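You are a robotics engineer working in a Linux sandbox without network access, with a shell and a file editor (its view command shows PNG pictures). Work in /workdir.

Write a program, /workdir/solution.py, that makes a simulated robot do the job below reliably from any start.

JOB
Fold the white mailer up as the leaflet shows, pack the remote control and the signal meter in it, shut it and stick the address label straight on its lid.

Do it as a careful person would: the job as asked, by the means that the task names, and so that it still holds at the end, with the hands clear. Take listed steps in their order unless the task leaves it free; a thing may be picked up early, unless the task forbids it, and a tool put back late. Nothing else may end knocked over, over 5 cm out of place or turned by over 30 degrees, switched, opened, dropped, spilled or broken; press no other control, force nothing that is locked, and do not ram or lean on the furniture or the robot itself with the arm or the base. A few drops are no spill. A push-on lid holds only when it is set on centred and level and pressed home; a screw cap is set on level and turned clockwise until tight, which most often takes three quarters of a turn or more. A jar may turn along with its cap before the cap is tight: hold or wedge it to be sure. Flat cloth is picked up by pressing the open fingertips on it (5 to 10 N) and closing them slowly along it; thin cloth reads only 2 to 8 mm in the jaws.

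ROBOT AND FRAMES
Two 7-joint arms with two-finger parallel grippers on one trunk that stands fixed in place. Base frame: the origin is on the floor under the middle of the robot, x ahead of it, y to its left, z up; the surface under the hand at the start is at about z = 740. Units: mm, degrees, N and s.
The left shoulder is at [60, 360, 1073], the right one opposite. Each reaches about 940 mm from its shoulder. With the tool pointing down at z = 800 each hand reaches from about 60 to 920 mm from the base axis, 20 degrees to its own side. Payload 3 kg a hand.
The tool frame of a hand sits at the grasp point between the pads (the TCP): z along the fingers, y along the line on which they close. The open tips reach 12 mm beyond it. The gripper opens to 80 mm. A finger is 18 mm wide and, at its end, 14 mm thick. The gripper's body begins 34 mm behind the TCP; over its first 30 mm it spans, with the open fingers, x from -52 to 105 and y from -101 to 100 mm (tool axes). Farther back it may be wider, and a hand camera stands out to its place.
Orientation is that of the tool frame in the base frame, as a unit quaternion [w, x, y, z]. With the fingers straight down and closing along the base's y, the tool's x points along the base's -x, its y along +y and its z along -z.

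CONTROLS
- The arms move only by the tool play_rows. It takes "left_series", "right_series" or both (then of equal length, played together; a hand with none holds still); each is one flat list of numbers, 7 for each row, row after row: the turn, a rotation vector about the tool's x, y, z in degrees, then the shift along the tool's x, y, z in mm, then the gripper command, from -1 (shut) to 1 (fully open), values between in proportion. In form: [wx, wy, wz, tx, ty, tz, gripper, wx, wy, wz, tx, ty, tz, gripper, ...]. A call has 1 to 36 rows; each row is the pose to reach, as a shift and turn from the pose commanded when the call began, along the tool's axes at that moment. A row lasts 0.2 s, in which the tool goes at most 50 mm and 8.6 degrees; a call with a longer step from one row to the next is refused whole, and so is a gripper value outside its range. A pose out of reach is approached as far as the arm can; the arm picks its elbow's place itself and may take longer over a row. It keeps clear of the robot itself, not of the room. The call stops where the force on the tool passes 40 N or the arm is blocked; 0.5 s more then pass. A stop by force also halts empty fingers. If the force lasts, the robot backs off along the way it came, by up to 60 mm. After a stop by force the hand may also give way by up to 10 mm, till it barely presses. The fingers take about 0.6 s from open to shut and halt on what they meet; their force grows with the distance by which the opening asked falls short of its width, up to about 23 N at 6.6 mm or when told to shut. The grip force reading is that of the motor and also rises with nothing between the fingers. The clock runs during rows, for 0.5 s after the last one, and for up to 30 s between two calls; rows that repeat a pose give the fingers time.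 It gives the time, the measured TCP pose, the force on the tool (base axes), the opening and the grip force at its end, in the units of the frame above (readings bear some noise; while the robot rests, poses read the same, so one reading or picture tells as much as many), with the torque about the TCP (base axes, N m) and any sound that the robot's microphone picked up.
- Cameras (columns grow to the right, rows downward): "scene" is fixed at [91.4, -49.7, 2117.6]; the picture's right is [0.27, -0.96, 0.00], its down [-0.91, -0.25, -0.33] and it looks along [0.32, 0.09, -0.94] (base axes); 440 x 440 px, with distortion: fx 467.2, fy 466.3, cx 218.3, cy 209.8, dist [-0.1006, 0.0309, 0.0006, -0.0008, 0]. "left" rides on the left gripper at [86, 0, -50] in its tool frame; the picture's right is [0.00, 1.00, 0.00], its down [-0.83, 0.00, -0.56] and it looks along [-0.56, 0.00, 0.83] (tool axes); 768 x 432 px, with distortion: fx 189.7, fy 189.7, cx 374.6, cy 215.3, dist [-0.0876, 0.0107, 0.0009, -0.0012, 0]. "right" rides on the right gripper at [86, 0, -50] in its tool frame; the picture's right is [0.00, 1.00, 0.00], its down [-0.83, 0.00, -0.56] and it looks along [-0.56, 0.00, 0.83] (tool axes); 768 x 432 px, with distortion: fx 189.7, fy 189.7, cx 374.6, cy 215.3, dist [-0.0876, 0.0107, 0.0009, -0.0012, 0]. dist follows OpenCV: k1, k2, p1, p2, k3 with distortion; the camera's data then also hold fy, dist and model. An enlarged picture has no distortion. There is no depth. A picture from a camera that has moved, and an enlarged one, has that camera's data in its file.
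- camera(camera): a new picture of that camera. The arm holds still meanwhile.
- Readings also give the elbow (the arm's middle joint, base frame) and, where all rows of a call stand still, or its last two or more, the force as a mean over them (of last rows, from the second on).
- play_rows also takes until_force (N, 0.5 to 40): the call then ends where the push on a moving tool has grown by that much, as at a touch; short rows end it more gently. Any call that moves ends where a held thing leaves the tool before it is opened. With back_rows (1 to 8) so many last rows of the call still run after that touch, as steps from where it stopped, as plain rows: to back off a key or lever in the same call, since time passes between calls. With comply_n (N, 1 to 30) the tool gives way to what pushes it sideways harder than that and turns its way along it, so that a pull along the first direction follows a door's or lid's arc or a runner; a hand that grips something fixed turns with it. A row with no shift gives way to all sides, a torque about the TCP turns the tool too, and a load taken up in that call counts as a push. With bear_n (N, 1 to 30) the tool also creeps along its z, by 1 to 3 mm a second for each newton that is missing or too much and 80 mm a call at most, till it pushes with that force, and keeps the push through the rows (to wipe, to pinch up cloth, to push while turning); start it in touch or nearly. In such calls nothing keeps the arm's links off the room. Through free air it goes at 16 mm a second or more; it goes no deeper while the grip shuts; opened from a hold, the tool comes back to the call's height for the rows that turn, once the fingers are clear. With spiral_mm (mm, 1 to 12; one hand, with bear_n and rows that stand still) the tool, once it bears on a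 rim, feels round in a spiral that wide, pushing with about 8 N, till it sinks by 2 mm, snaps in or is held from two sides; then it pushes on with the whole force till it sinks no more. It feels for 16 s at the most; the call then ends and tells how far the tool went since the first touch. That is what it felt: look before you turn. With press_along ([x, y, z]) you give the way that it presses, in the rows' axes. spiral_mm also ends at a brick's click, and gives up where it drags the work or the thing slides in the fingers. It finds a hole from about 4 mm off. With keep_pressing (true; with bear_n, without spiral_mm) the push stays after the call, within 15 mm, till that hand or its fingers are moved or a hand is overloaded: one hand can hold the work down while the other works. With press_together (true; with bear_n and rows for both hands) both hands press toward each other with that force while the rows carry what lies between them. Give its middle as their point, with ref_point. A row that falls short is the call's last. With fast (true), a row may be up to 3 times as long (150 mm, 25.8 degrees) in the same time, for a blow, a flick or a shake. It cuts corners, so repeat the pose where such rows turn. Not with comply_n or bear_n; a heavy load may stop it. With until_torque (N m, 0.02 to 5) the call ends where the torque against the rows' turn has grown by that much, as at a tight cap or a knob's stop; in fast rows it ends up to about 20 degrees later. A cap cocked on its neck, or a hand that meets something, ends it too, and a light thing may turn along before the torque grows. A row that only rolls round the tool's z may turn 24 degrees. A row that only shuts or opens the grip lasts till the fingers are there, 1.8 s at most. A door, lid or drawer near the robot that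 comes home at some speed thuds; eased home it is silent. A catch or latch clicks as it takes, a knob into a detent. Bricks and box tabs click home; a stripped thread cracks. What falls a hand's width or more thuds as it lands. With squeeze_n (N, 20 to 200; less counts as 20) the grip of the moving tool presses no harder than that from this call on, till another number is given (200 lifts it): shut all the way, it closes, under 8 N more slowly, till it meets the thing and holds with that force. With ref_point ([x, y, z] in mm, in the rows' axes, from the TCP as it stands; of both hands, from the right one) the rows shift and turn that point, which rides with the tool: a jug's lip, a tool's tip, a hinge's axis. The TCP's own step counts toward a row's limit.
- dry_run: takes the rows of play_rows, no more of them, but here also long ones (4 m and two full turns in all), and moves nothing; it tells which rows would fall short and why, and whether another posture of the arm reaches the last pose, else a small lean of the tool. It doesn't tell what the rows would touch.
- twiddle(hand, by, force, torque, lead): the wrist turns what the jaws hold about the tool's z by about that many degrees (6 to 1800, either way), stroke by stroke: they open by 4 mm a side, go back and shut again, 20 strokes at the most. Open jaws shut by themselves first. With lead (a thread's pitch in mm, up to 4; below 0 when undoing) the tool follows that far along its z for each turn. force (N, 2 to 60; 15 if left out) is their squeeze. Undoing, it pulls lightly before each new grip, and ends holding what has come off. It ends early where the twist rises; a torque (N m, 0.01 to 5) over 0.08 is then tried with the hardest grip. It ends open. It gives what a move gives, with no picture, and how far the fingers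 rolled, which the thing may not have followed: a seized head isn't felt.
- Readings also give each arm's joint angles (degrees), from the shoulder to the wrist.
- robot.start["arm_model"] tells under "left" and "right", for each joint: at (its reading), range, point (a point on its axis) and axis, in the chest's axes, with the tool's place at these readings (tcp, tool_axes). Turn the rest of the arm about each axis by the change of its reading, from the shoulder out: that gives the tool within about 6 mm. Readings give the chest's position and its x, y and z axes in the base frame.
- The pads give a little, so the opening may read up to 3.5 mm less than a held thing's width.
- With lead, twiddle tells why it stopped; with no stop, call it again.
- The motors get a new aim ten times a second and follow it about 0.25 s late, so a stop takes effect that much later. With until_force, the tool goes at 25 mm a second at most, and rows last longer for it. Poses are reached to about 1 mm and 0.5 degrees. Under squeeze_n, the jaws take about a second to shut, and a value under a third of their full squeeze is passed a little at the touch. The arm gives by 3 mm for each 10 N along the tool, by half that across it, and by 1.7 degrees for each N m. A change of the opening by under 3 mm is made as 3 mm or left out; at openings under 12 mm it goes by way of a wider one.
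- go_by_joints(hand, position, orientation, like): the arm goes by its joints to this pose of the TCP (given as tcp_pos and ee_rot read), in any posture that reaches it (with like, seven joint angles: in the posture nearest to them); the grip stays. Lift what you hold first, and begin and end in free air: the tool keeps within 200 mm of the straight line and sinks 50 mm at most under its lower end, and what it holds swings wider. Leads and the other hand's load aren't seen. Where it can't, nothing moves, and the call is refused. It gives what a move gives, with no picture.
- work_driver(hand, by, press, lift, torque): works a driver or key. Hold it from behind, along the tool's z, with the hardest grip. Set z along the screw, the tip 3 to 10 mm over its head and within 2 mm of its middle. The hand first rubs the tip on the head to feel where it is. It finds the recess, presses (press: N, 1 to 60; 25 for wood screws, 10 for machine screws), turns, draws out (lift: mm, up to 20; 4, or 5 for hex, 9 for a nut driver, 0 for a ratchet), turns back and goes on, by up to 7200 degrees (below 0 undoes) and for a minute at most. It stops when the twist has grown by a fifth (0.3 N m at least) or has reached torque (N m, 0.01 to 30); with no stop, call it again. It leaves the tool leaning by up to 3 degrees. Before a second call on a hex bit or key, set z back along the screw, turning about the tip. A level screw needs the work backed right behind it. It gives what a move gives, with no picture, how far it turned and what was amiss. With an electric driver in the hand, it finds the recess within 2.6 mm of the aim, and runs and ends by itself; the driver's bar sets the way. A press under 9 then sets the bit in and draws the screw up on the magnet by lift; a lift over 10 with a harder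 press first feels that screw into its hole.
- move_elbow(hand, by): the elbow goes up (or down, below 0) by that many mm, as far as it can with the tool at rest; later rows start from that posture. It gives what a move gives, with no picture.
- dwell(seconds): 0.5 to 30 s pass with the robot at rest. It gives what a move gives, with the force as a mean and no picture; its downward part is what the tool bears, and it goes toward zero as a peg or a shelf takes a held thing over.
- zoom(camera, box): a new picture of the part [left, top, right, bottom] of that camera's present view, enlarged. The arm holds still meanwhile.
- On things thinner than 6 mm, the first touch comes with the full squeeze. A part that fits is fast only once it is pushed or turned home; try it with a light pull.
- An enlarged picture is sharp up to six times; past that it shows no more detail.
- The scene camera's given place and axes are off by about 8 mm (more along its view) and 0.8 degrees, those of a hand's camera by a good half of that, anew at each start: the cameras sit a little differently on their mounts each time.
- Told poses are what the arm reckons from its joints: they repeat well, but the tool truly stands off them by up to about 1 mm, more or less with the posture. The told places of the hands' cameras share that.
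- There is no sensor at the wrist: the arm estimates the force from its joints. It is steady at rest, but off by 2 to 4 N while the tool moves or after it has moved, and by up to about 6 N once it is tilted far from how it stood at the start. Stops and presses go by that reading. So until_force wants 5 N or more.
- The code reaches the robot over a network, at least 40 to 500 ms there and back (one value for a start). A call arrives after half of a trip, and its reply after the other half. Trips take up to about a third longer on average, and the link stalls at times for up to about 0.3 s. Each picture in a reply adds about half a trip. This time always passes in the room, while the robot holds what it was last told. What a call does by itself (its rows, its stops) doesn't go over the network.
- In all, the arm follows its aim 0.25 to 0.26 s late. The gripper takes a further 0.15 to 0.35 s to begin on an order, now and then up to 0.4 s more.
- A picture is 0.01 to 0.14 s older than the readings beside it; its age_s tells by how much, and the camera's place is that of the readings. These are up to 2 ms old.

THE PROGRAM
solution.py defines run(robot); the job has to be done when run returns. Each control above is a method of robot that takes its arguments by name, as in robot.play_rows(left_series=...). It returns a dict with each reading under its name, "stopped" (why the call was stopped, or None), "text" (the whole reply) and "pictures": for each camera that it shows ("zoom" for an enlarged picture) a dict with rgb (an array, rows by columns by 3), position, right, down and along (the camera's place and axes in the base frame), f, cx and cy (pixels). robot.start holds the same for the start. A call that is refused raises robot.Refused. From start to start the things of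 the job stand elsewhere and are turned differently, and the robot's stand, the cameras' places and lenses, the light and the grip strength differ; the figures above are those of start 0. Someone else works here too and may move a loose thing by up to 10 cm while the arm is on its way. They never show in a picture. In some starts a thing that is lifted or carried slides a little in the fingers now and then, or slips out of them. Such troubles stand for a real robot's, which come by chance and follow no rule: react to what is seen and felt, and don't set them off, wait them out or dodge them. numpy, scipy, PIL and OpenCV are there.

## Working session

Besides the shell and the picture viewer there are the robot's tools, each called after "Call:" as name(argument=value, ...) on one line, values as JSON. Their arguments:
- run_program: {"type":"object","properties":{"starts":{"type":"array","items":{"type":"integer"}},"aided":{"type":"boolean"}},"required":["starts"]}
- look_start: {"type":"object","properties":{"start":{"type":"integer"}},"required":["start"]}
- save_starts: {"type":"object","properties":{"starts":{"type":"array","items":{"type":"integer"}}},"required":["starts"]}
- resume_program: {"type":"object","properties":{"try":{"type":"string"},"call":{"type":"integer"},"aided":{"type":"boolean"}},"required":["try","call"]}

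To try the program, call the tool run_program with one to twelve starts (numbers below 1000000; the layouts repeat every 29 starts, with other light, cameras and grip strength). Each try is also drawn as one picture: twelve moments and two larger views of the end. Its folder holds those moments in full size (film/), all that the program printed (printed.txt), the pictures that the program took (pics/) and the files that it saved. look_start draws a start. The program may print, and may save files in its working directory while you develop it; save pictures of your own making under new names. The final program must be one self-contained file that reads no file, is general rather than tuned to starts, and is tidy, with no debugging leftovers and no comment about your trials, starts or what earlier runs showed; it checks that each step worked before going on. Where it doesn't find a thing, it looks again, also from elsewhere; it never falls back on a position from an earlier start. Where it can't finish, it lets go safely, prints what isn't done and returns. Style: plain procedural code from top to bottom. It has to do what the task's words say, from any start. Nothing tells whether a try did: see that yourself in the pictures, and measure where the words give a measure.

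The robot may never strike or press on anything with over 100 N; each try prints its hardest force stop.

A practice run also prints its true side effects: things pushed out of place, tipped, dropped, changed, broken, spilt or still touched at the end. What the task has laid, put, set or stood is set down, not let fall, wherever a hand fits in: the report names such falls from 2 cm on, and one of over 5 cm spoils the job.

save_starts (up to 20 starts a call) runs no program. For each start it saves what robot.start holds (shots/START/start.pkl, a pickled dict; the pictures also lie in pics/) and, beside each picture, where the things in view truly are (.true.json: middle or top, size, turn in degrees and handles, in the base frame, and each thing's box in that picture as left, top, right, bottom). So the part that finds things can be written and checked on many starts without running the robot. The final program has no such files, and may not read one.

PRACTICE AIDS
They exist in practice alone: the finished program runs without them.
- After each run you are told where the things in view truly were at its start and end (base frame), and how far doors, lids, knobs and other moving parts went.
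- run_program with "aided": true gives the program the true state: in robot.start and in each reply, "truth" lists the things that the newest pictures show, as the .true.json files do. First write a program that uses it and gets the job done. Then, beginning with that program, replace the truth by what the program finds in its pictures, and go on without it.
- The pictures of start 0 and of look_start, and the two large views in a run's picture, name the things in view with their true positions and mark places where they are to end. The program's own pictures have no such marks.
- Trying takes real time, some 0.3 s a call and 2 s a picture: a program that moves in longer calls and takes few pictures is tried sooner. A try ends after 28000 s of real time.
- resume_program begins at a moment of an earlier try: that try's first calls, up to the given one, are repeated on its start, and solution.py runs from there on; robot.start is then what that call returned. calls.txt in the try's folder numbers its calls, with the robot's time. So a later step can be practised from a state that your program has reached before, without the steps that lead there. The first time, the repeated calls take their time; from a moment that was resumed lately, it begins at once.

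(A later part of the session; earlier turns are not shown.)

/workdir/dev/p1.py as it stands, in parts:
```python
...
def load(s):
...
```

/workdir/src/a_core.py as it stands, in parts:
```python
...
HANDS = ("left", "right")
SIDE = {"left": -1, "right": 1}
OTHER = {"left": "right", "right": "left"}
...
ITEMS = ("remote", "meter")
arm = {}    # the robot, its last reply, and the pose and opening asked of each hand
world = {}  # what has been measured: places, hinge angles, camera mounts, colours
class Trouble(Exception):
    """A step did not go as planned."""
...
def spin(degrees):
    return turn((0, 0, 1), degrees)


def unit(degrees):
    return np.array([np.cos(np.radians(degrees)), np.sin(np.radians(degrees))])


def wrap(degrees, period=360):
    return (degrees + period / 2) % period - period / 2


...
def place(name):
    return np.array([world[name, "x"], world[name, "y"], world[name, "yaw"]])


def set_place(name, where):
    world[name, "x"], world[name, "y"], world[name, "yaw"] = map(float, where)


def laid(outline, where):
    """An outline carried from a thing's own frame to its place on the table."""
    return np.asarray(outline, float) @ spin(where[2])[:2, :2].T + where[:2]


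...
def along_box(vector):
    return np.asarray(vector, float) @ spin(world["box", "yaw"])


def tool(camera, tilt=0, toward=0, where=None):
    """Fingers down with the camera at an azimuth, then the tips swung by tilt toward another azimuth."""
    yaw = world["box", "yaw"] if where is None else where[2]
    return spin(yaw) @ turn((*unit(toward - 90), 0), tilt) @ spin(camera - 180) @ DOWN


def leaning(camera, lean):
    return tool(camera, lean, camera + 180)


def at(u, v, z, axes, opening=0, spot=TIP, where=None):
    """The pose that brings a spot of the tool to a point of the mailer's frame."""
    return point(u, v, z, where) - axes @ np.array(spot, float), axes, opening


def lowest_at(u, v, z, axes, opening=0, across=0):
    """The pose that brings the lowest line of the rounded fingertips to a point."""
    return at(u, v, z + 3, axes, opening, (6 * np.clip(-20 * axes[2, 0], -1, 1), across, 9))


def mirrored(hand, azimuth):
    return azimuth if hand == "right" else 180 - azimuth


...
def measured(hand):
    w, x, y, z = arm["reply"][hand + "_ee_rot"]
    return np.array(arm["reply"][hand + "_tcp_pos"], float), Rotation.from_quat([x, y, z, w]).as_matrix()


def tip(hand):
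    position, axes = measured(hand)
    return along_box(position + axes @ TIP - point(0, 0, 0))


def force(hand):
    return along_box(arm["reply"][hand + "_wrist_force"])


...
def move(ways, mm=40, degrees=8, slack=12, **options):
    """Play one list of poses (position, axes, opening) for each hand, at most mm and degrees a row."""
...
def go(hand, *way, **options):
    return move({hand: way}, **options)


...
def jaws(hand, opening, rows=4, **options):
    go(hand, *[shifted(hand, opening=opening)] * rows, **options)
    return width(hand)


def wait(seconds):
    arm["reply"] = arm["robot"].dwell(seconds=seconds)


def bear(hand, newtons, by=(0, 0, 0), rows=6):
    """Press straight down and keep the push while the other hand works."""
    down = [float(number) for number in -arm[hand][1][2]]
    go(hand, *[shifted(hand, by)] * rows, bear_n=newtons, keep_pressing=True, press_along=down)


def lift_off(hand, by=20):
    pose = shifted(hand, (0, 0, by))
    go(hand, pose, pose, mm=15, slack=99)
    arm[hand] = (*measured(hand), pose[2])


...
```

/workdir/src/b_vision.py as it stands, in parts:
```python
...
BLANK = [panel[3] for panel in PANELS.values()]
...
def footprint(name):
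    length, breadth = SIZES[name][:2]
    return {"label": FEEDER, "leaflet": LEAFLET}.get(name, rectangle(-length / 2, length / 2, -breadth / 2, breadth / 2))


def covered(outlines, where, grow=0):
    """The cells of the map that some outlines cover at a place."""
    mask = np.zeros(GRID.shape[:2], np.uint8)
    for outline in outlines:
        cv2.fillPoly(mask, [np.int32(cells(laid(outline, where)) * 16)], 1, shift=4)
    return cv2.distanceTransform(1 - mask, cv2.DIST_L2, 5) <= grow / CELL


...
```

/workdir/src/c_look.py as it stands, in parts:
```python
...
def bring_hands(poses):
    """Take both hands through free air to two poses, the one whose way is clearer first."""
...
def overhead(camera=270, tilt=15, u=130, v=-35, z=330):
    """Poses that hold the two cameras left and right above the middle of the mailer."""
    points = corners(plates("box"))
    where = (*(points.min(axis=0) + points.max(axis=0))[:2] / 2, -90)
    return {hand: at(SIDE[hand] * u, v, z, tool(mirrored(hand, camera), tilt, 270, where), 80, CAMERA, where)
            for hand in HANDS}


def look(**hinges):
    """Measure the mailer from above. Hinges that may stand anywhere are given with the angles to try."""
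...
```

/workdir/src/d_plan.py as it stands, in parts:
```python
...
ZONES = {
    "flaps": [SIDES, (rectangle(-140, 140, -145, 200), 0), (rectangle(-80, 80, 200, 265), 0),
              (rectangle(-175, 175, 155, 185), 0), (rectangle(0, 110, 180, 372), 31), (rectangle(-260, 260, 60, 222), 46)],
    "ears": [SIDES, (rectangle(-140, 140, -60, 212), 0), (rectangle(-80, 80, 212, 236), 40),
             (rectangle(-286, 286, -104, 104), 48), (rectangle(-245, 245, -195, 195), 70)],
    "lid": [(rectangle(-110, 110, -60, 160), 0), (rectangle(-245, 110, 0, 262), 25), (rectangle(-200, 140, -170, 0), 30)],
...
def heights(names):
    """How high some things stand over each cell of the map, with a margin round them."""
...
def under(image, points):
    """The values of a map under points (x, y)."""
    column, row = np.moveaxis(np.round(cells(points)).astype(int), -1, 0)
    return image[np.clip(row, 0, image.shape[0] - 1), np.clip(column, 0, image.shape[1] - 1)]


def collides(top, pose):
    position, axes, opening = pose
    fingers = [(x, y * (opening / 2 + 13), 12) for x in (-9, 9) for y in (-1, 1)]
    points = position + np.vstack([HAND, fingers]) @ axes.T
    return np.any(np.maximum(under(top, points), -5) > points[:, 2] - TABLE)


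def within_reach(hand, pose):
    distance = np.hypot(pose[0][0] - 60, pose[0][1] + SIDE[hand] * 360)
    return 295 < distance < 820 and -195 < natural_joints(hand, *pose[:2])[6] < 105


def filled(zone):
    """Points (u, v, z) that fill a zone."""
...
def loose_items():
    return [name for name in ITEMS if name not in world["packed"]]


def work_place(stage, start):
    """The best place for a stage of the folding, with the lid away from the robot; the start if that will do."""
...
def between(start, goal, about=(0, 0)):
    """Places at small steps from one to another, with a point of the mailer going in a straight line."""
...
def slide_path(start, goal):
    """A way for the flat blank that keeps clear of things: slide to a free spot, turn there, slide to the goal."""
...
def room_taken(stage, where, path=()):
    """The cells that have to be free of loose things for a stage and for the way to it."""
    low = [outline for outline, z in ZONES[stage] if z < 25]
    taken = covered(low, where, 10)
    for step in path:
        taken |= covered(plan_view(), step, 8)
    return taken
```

```bash
cd /workdir; cat > src/e_fold.py <<'E'


# ---------------------------------------------------------------- sliding the mailer about

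def in_corner(where, corner, camera, gap=0, z=0.6):
    """Shut fingers in a corner between an ear and a side wall of the flat blank."""
    u, v = (149.2, 66.8) if camera % 180 == 0 else (153.2, 62.8)
    return at(corner[0] * (u + gap), corner[1] * (v + gap), z, tool(camera, where=where), 0, where=where)


def best_stroke(path):
    """Two opposite corners, and a camera side for each hand, that carry the blank farthest along a path."""
    top = heights(("label", "leaflet"))
    best = (0, None)
    for corner in np.array([(1, -1), (1, 1), (-1, 1), (-1, -1)]):
        line = np.degrees(np.arctan2(66.8 * corner[1], 149.2 * corner[0])) + 90
        grips, lengths = {}, []
        for hand in HANDS:
            options = []
            for camera in 90 - 90 * SIDE[hand] * corner[0] + np.array([0, 90, -90]):
                fine = [abs(wrap(line + where[2])) < 68 and within_reach(hand, pose) and not collides(top, pose)
                        for where in path for pose in [in_corner(where, SIDE[hand] * corner, camera, 5)]]
                options.append(((fine + [False]).index(False), camera))
            length, camera = max(options, key=lambda option: option[0])
            grips[hand] = (SIDE[hand] * corner, camera)
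            lengths.append(length)
        skew = max(abs(wrap(line + where[2])) for where in path[:max(1, min(lengths))])
        if min(lengths) - skew / 100 > best[0]:
            best = (min(lengths) - skew / 100, (grips, path[:min(lengths)]))
    if best[0] < 1:
        raise Trouble("the blank cannot be taken hold of")
    return best[1]


def slide_blank(path):
    """Slide the flat blank along as much of a path as one hold allows."""
    grips, path = best_stroke([place("box"), *path])

    def both(places, *lifts):
        return {hand: [in_corner(where, *grip, *lift) for where in places for lift in lifts]
                for hand, grip in grips.items()}

    bring_hands({hand: way[0] for hand, way in both(path[:1], (8, 170)).items()})
    move(both(path[:1], (8, 40)))
    move(both(path[:1], (8, 8), (8, 3), (8, 0.3)), mm=9)
    check_on_table(HANDS)
    move(both(path[:1], (0, 0.6)), mm=4)
    move(both(path, (0, 0.6)), mm=16, degrees=4)
    move(both(path[-1:], (3, 0.6), (5, 5), (5, 60)))
    set_place("box", path[-1])


def check_on_table(hands):
    for hand in hands:
        if measured(hand)[0][2] - arm[hand][0][2] > 1.8:
            raise Trouble("a finger came down on something")


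def wall_grip(hand, z=38, opening=0, where=None, u=64):
    """Fingers astride the standing front wall."""
    return at(SIDE[hand] * u, -53, z, tool(mirrored(hand, 0), 18, mirrored(hand, 180), where), opening, where=where)


def pinch_card(hand):
    if jaws(hand, 0, 5) < 1.0:
        raise Trouble("the card was not between the fingers")


def drag(goal):
    """Take the mailer to another place by its front wall."""
    hand = "left" if goal[1] > 0 else "right"
    poses = overhead()
    poses[OTHER[hand]] = at(-SIDE[hand] * 330, 0, 250, tool(270), 80)
    poses[hand] = wall_grip(hand, 170, 40, u=30)
    bring_hands(poses)
    go(hand, wall_grip(hand, 75, 40, u=30))
    go(hand, wall_grip(hand, 38, 40, u=30), mm=12)
    pinch_card(hand)
    goal = np.array([*goal[:2], world["box", "yaw"] + wrap(goal[2] - world["box", "yaw"])])
    go(hand, *[wall_grip(hand, where=where, u=30) for where in between(place("box"), goal)], mm=15)
    set_place("box", goal)
    jaws(hand, 30)
    go(hand, wall_grip(hand, 90, 30, u=30), mm=20)


def make_ready(stage):
    """Bring the mailer to a place with room for a stage, and move loose things out of that room."""
    for _ in range(7):
        start = place("box")
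        goal = work_place(stage, start)
        there = np.linalg.norm(goal[:2] - start[:2]) < 4 and abs(wrap(goal[2] - start[2])) < 1.5
        flat = world["front"] < 60
        path = [] if there else slide_path(start, goal) if flat else between(start, start + wrap(goal - start, 1e4 * np.array([1, 1, 0.036])))
        taken = room_taken(stage, goal, path)
        in_the_way = [name for name in loose_items() if np.any(taken & covered([footprint(name)], place(name)))]
        try:
            if in_the_way:
                park(in_the_way[0], taken)
                continue
            if there:
                return
            slide_blank(path) if flat else drag(goal)
        except (Trouble, arm["robot"].Refused) as trouble:
            recover(trouble)
        look()
    raise Trouble("the mailer could not be brought to a free place")


# ---------------------------------------------------------------- creasing the flat flaps

def on_flap(angle, radius, above):
    """Distance from the crease and height of a point by a flap that stands at an angle."""
    return radius * unit(angle) + above * unit(angle + 90) + (0, 1.5)


def flap_finger(u, v, azimuth, camera, lean=0):
    """Gives the poses that put the outer corner of the leading finger at a distance from a crease and a height."""
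    axes = leaning(camera, lean)
    lead = -np.sign(along_box(axes[:, 1])[:2] @ unit(azimuth))

    def finger(distance, z, opening=0):
        return lowest_at(*(distance * unit(azimuth) + (u, v)), z, axes, opening, lead * (opening / 2 + 13))
    return finger


def hold_down(hand, u, v, axes, against=(0, 0), opening=80, newtons=30):
    """Pin the card to the table with open fingers, leaning against the push that is to come."""
    go(hand, lowest_at(u, v, 40, axes, opening))
    go(hand, lowest_at(u, v, 15, axes, opening), mm=13)
    go(hand, lowest_at(u, v, 2, axes, opening), mm=5)
    bear(hand, newtons)
    bear(hand, newtons, spin(world["box", "yaw"]) @ np.append((force(hand)[:2] - against) / 3, 0), rows=3)


def pry_up(hand, finger, length, azimuth):
    """Push on the edge of a flat flap and take it up by friction, so that it stays a little off the table."""
    go(hand, finger(length + 9, 40))
    go(hand, finger(length + 9, 8), finger(length + 8, 0.3), finger(length + 4, 0.3), mm=9)
    check_on_table([hand])
    free = force(hand)[:2] @ unit(azimuth)
    go(hand, finger(length - 3, 0.3), mm=3)
    radius = length - 3 - np.clip((11 - force(hand)[:2] @ unit(azimuth) + free) / 2.5, -2, 4)
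    go(hand, *[finger(*on_flap(angle, radius, -1.2)) for angle in range(0, 51, 5)], mm=9)
    go(hand, finger(*on_flap(50, length + 6, -1.2)), finger(length + 8, 0.6 * length), finger(length + 8, 2), mm=12)


def sweep_over(fingers, length, angle, radius, seconds=6):
    """Get under raised flaps, fold them far over and keep them there, so that they spring back to upright."""
    path = []
    for now in np.interp(np.linspace(0, 1, 29), (0, 0.6, 1), (11, 90, angle)):
        spot = on_flap(now, radius, -1.5)
        if now <= 90:
            spot = on_flap(now, length - 3, -1.5) - (0, np.interp(now, (45, 90), (8, length - 3 - radius)))
        path.append((*spot, np.clip((now - 40) * 1.2, 0, 80)))
    move({hand: [finger(*spot) for spot in path] for hand, finger in fingers.items()}, mm=12)
    wait(seconds)
    path = path[:-13:-2] + [(28, radius, 80), (28, 90, 80)]
    move({hand: [finger(*spot) for spot in path] for hand, finger in fingers.items()}, mm=20)


def raise_front_wall():
    finger, holder = flap_finger(-24, -51.5, -90, 180, 22), leaning(0, 22)
    bring_hands({"left": at(-60, -130, 160, leaning(180, 22)), "right": at(60, 30, 160, holder, 80)})
    if world["front"] < 12:
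        hold_down("right", 24, 30, holder, (0, 5))
        pry_up("left", finger, 59, -90)
        lift_off("right")
    else:
        go("left", finger(67, 40), finger(67, 2), mm=15)
    hold_down("right", 24, 125, holder, (0, 5))
    sweep_over({"left": finger}, 59, 159, 44)
    lift_off("right")
    world["front"] = 88.0


def crease_tuck():
    finger, holder = flap_finger(24, 210.1, 90, 0, 22), leaning(180, 22)
    bring_hands({"left": at(-60, 90, 160, holder, 80), "right": at(60, 270, 160, leaning(0, 22))})
    hold_down("left", -24, 90, holder, (0, -5))
    if world["tuck"] < 12:
        pry_up("right", finger, 52.4, 90)
    else:
        go("right", finger(60, 40), finger(60, 2), mm=15)
    sweep_over({"right": finger}, 52.4, 115, 38)
    lift_off("left")
    world["tuck"] = 65.0


def crease_wings():
    """Both wings at once, so that the two pushes balance."""
    fingers = {hand: flap_finger(SIDE[hand] * 84.5, 170, mirrored(hand, 0), 270) for hand in HANDS}
    length = 48.5

    def both(*spots):
        return {hand: [finger(*spot) for spot in spots] for hand, finger in fingers.items()}

    bring_hands({hand: finger(length + 30, 160) for hand, finger in fingers.items()})
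    move(both((length + 9, 40)))
    move(both((length + 9, 8), (length + 8, 0.5), (length + 4, 0.5)), mm=9)
    check_on_table(HANDS)
    if max(world[hand + " wing"] for hand in HANDS) < 12:
        move(both((length + 2, 0.5), (length - 1, 0.5), (length - 3.5, 0.5)), mm=7)
        move(both(*[on_flap(angle, length - 3.5, -0.8) for angle in range(0, 46, 5)]), mm=9)
        move(both(on_flap(45, length + 6, -0.8), (length + 8, 0.6 * length), (length + 8, 2)), mm=12)
    sweep_over(fingers, length, 152, 27)
    world["left wing"] = world["right wing"] = 88.0


# ---------------------------------------------------------------- standing the walls up

def raise_back_wall():
    """Carry the lid forward by its wing, keeping it about level, so that the back wall folds over the floor."""
    def wing(wall, lid, opening=0, above=4):
        spot = (51.5, 1.5) + 59 * unit(wall) + 26 * unit(lid) + above * unit(lid + 90)
        return at(84.5, *spot, leaning(270, lid), opening)

    holder, wall, lid = leaning(270, 24), world["back"], world["back"] + world["lid"]
    bring_hands({"left": lowest_at(-150, -10, 150, leaning(270, 10), 80), "right": wing(wall, lid, 36, 160)})
    go("left", lowest_at(-150, -22, 40, holder, 80))
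    hold_down("left", -40, -22, holder, (0, -4), newtons=27)
    go("right", wing(wall, lid, 36, 60))
    go("right", wing(wall, lid, 36), mm=14)
    pinch_card("right")
    go("right", *[wing(now, np.interp(now, (0, 30, 70, 160), (0, 14, 8, 10))) for now in np.linspace(wall + 5, 159, 34)], mm=10)
    wait(6)
    go("right", *[wing(now, 10) for now in range(150, 89, -10)], mm=12)
    go("right", *[wing(90, 10, 30)] * 3, wing(90, 10, 30, 80))
    lift_off("left", 30)
    go("left", lowest_at(-40, -26, 130, holder, 80))
    world["back"], world["lid"] = 83.0, -77.0


def fold_ears(hand):
    """Swing the two ears on a hand's side far in, while the other hand pins the opposite side down."""
    other, sign = OTHER[hand], SIDE[hand]

    def ear(end, angle, opening=0, z=31):
        wall = world[end] - 90
        axes = leaning(mirrored(hand, -angle), 12) if end == "back" else tool(mirrored(hand, 180 + angle))
        u, v = (92.3, 51.5) + 38 * unit(-angle) - (0, 15 * np.sin(np.radians(wall)))
        return at(sign * u, v if end == "back" else -v, z, axes, opening, (0, 0, 12))

    holder = tool(mirrored(other, 0))
    bring_hands({other: at(-sign * 200, 0, 150, holder, 64), hand: ear("back", 90, 80, 150)})
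    hold_down(other, -sign * 180, 0, holder, opening=64, newtons=28)
    for end, least in (("back", 5), ("front", 12)):
        name = f"{hand} {end} ear"
        if world[name] > 65:
            continue
        start = max(least, world[name])
        go(hand, ear(end, 90, 80, 110), ear(end, start, 80, 110), ear(end, start, 80, 70))
        go(hand, ear(end, start, 80), mm=14)
        pinch_card(hand)
        go(hand, *[ear(end, angle) for angle in np.linspace(start, 160, 22)], mm=12)
        wait(8)
        go(hand, *[ear(end, angle) for angle in np.linspace(160, 90, 10)], *[ear(end, 90, 30)] * 3, ear(end, 90, 30, 110), mm=20)
        world[name] = 86.0
    lift_off(other)


def roll_side(hand):
    """Stand a side wall up and roll its inner wall over the ears, while the other hand holds the front wall."""
    other, sign = OTHER[hand], SIDE[hand]

    def finger(u, z, opening=0, v=-30, tilt=0, inner=False):
        across = sign * (1 if inner else -1) * np.sign(along_box(tool(270)[:, 1])[0]) * (opening / 2 + 13)
        return at(sign * u, v, z, tool(270, tilt, mirrored(hand, 180)), opening, (0, across, 12))

    def hem(distance, z, opening=0):
        return finger(160 + distance, z, opening)

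    bring_hands({other: wall_grip(other, 160, 36), hand: finger(226, 160)})
    go(other, wall_grip(other, 75, 36))
    go(other, wall_grip(other, 38, 36), mm=13)
    pinch_card(other)
    if world[hand + " inner"] < 12 and world[hand + " outer"] < 12:
        pry_up(hand, hem, 57, mirrored(hand, 0))
    else:
        go(hand, finger(226, 40), finger(226, 2), mm=12)
    go(hand, finger(214, 2), finger(210, 16), finger(204, 32, 12), finger(184, 61, 12), finger(160, 81, 12), mm=6)
    arc = [(95.8, 1.5) + 100.3 * unit(angle + 22.5) for angle in range(35, 93, 3)]
    go(hand, *[finger(*spot, 12) for spot in arc], *[finger(*arc[-1], 12, tilt=tilt) for tilt in range(0, 36, 5)])
    over = []
    for angle in np.linspace(142, 215, 18):
        sink = np.clip((angle - 142) / 15, 0, 1) * np.array([1.5 * unit(angle)[1], 2.5])
        over.append(finger(*((95.4, 60.5) + 14.8 * unit(angle - 22) - sink), 12, tilt=max(0, 195 - angle), inner=True))
    go(hand, *over, finger(44, 70, 12), mm=4, degrees=5)
    go(hand, *[finger(44, 70, 70)] * 3)
    go(hand, finger(45, 54, 62, -20), finger(51, 40, 40, -10), finger(63, 31, 23, 0), finger(72, 31, 13, 0), mm=6)
    seat_tab(hand)
    go(other, *[wall_grip(other, 38, 30)] * 3, wall_grip(other, 120, 30))
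    for part in ("outer", "top", "inner"):
        world[f"{hand} {part}"] = 90.0


def seat_tab(hand):
    """Squeeze the double wall, and press it down with the palm, till its tab clicks into the slot."""
    def astride(z, opening, u=92.3):
        return at(SIDE[hand] * u, 0, z, tool(270), opening)

    go(hand, *[astride(31, 28, 86)] * 3, astride(21.5, 28, 86), mm=4)
    go(hand, *[astride(21, 2 * (99 - u), u) for u in (87.5, 89, 90.5, 92)], *[astride(21, 0)] * 4)
    jaws(hand, 15, 3)
    free, clicks, z = force(hand)[2], arm["clicks"], 14
    go(hand, astride(z, 15), mm=3, slack=30)
    for _ in range(4):
        z -= np.clip((26 - force(hand)[2] + free) / 3, 0, 5)
        go(hand, *[astride(z, 15)] * 3, mm=2, slack=30)
        jaws(hand, 0, 15, slack=30)
        jaws(hand, 15, 6, slack=30)
        if arm["clicks"] > clicks and tip(hand)[2] < 17.5:
            break
    world[hand, "clicked"] = arm["clicks"] > clicks or tip(hand)[2] < 16.4
    go(hand, *[astride(20, 40)] * 4, astride(90, 40))
E
cat > dev/p2.py <<'E'
import sys,time; sys.path.insert(0,'/workdir/dev')
exec(''.join(open('/workdir/src/'+f).read() for f in ('a_core.py','b_vision.py','c_look.py','d_plan.py','e_fold.py')))
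import pickle
np.set_printoptions(precision=0,suppress=True,linewidth=200)
L=pickle.load(open('/workdir/dev/layouts.pkl','rb'))
for s in map(int,sys.argv[1:]):
    world.clear(); world.update(L[s]); world['edge']=world['leaflet','x']-465; t0=time.time()
    out=[]; start=place('box'); goal=work_place('flaps',start); path=slide_path(start,goal)
    taken=room_taken('flaps',goal,path); way=lambda:''.join(n[0] for n in ITEMS if np.any(taken&covered([footprint(n)],place(n))))
    fx=heights(('label','leaflet'))
    def hits(st,g): p=filled(ZONES[st]); return np.sum(under(fx,laid(p[:,:2],g))>p[:,2])
    gap=min(cv2.distanceTransform(np.uint8(~covered([footprint(n)],place(n))),cv2.DIST_L2,5)[covered(BLANK,w)].min()*4 for n in('label','leaflet') for w in path)
    out.append(f'{goal}{way()} h{hits("flaps",goal)} gap {gap:.0f}')
    st=[]; rest=path
    try:
        while rest:
            g,p=best_stroke([place('box'),*rest]); st.append(len(p)-1); rest=rest[len(p)-1:]; set_place('box',p[-1])
    except Trouble as e: st.append('X')
    out.append(str(st)); set_place('box',goal)
    for stage in ('ears','right','left','lid'):
        if stage=='lid': world['packed']=list(ITEMS)
        g=work_place(stage,place('box')); taken=room_taken(stage,g)
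        out.append(('=' if np.allclose(g,place('box')) else str(g))+(way() if stage!='lid' else '')+(f' H{hits(stage,g)}' if hits(stage,g) else '')); set_place('box',g)
    print(s,*out,'%.0fs'%(time.time()-t0))
E
python3 dev/p2.py $(seq 0 28)
```

```text
0 [401.  32. -90.] h0 gap 70 [6] [452  16 -90] = = = 1s
1 [321   0 -90] h0 gap 52 [5, 'X'] [452 -24 -90] = [451 -56 -90] [419  -8 -90] 1s
2 [469.  16. -90.] h0 gap 60 [12] = = = = 1s
3 [469.  56. -90.] h0 gap 76 [11] = = = = 1s
4 [401.  -8. -90.] h0 gap 32 [13] [452   0 -90] = = = 1s
5 [389.  -8. -90.] h0 gap 72 [31] [452   0 -90] = = = 1s
6 [345.   0. -90.] h0 gap 16 [26, 41] [452  80 -90] = = [451   8 -90] 2s
7 [429.   0. -90.] h0 gap 24 [21, 30] = = = = 2s
8 [361. -72. -90.]m h0 gap 56 [6] [452   0 -90] = = = 1s
9 [377.  40. -90.] h0 gap 62 [21] [452  40 -90] = = = 1s
10 [489. 112. -90.] h0 gap 12 [10] = [489.   8. -90.] = = 1s
11 [ 469.  160. -100.] h0 gap 37 [8] [ 469.   72. -100.] [469.   8. -90.] = [493.  96. -90.] 1s
12 [397.  24. -90.] h0 gap 67 [22, 31] [436   8 -90] = = = 2s
13 [357. 128. -90.]rm h0 gap 12 [8, 12, 'X'] [492 160 -90]m [507 152 -80]m [547  72 -90] [459  16 -90] 2s
14 [313 -48 -90]m h0 gap 60 [8] [436 -64 -90] [411 -32 -90] [419 -48 -90] = 1s
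15 [353. -64. -90.]r h0 gap 45 [10, 2, 'X'] [436 -24 -90]r [435  24 -90]r =r = 2s
16 [437. -24. -90.] h0 gap 66 [8] = = = = 1s
17 [437.   0. -90.] h0 gap 60 [15] = = = = 1s
18 [337   8 -90] h0 gap 44 [9] [452   8 -90] = = [419   0 -90] 1s
19 [ 353.  -24. -100.] h0 gap 12 [9] [452   0 -90]r [403 -32 -90] [419 -48 -90] = 1s
20 [ 321.   48. -100.]r h0 gap 34 [27, 'X'] [436 120 -90]r [419   8 -90] = = 2s
21 [449.   8. -90.] h0 gap 56 [5, 30] [449.  24. -90.] = = = 1s
22 [345.   0. -80.]m h0 gap 8 [12, 'X'] [452   0 -90]m [435   8 -90] = = 1s
23 [357. 112. -90.]m h0 gap 39 [18, 'X'] [452 136 -90]m [507 120 -80] [451  72 -90] = 2s
24 [457.  80. -90.] h0 gap 60 [15, 30] [441.  96. -90.] [441.  48. -90.] = = 2s
25 [337.   8. -90.] h0 gap 40 [26] [452  64 -90] = = [427   8 -90] 1s
26 [321   0 -90] h0 gap 65 [21, 30, 'X'] [436  56 -80]m [451 -24 -90] = [411   0 -80] 2s
27 [401.   0. -90.] h0 gap 52 [21, 30] [452   8 -90] = = = 2s
28 [413.   8. -90.] h0 gap 84 [25, 30] [452   0 -90] = = = 2s
```

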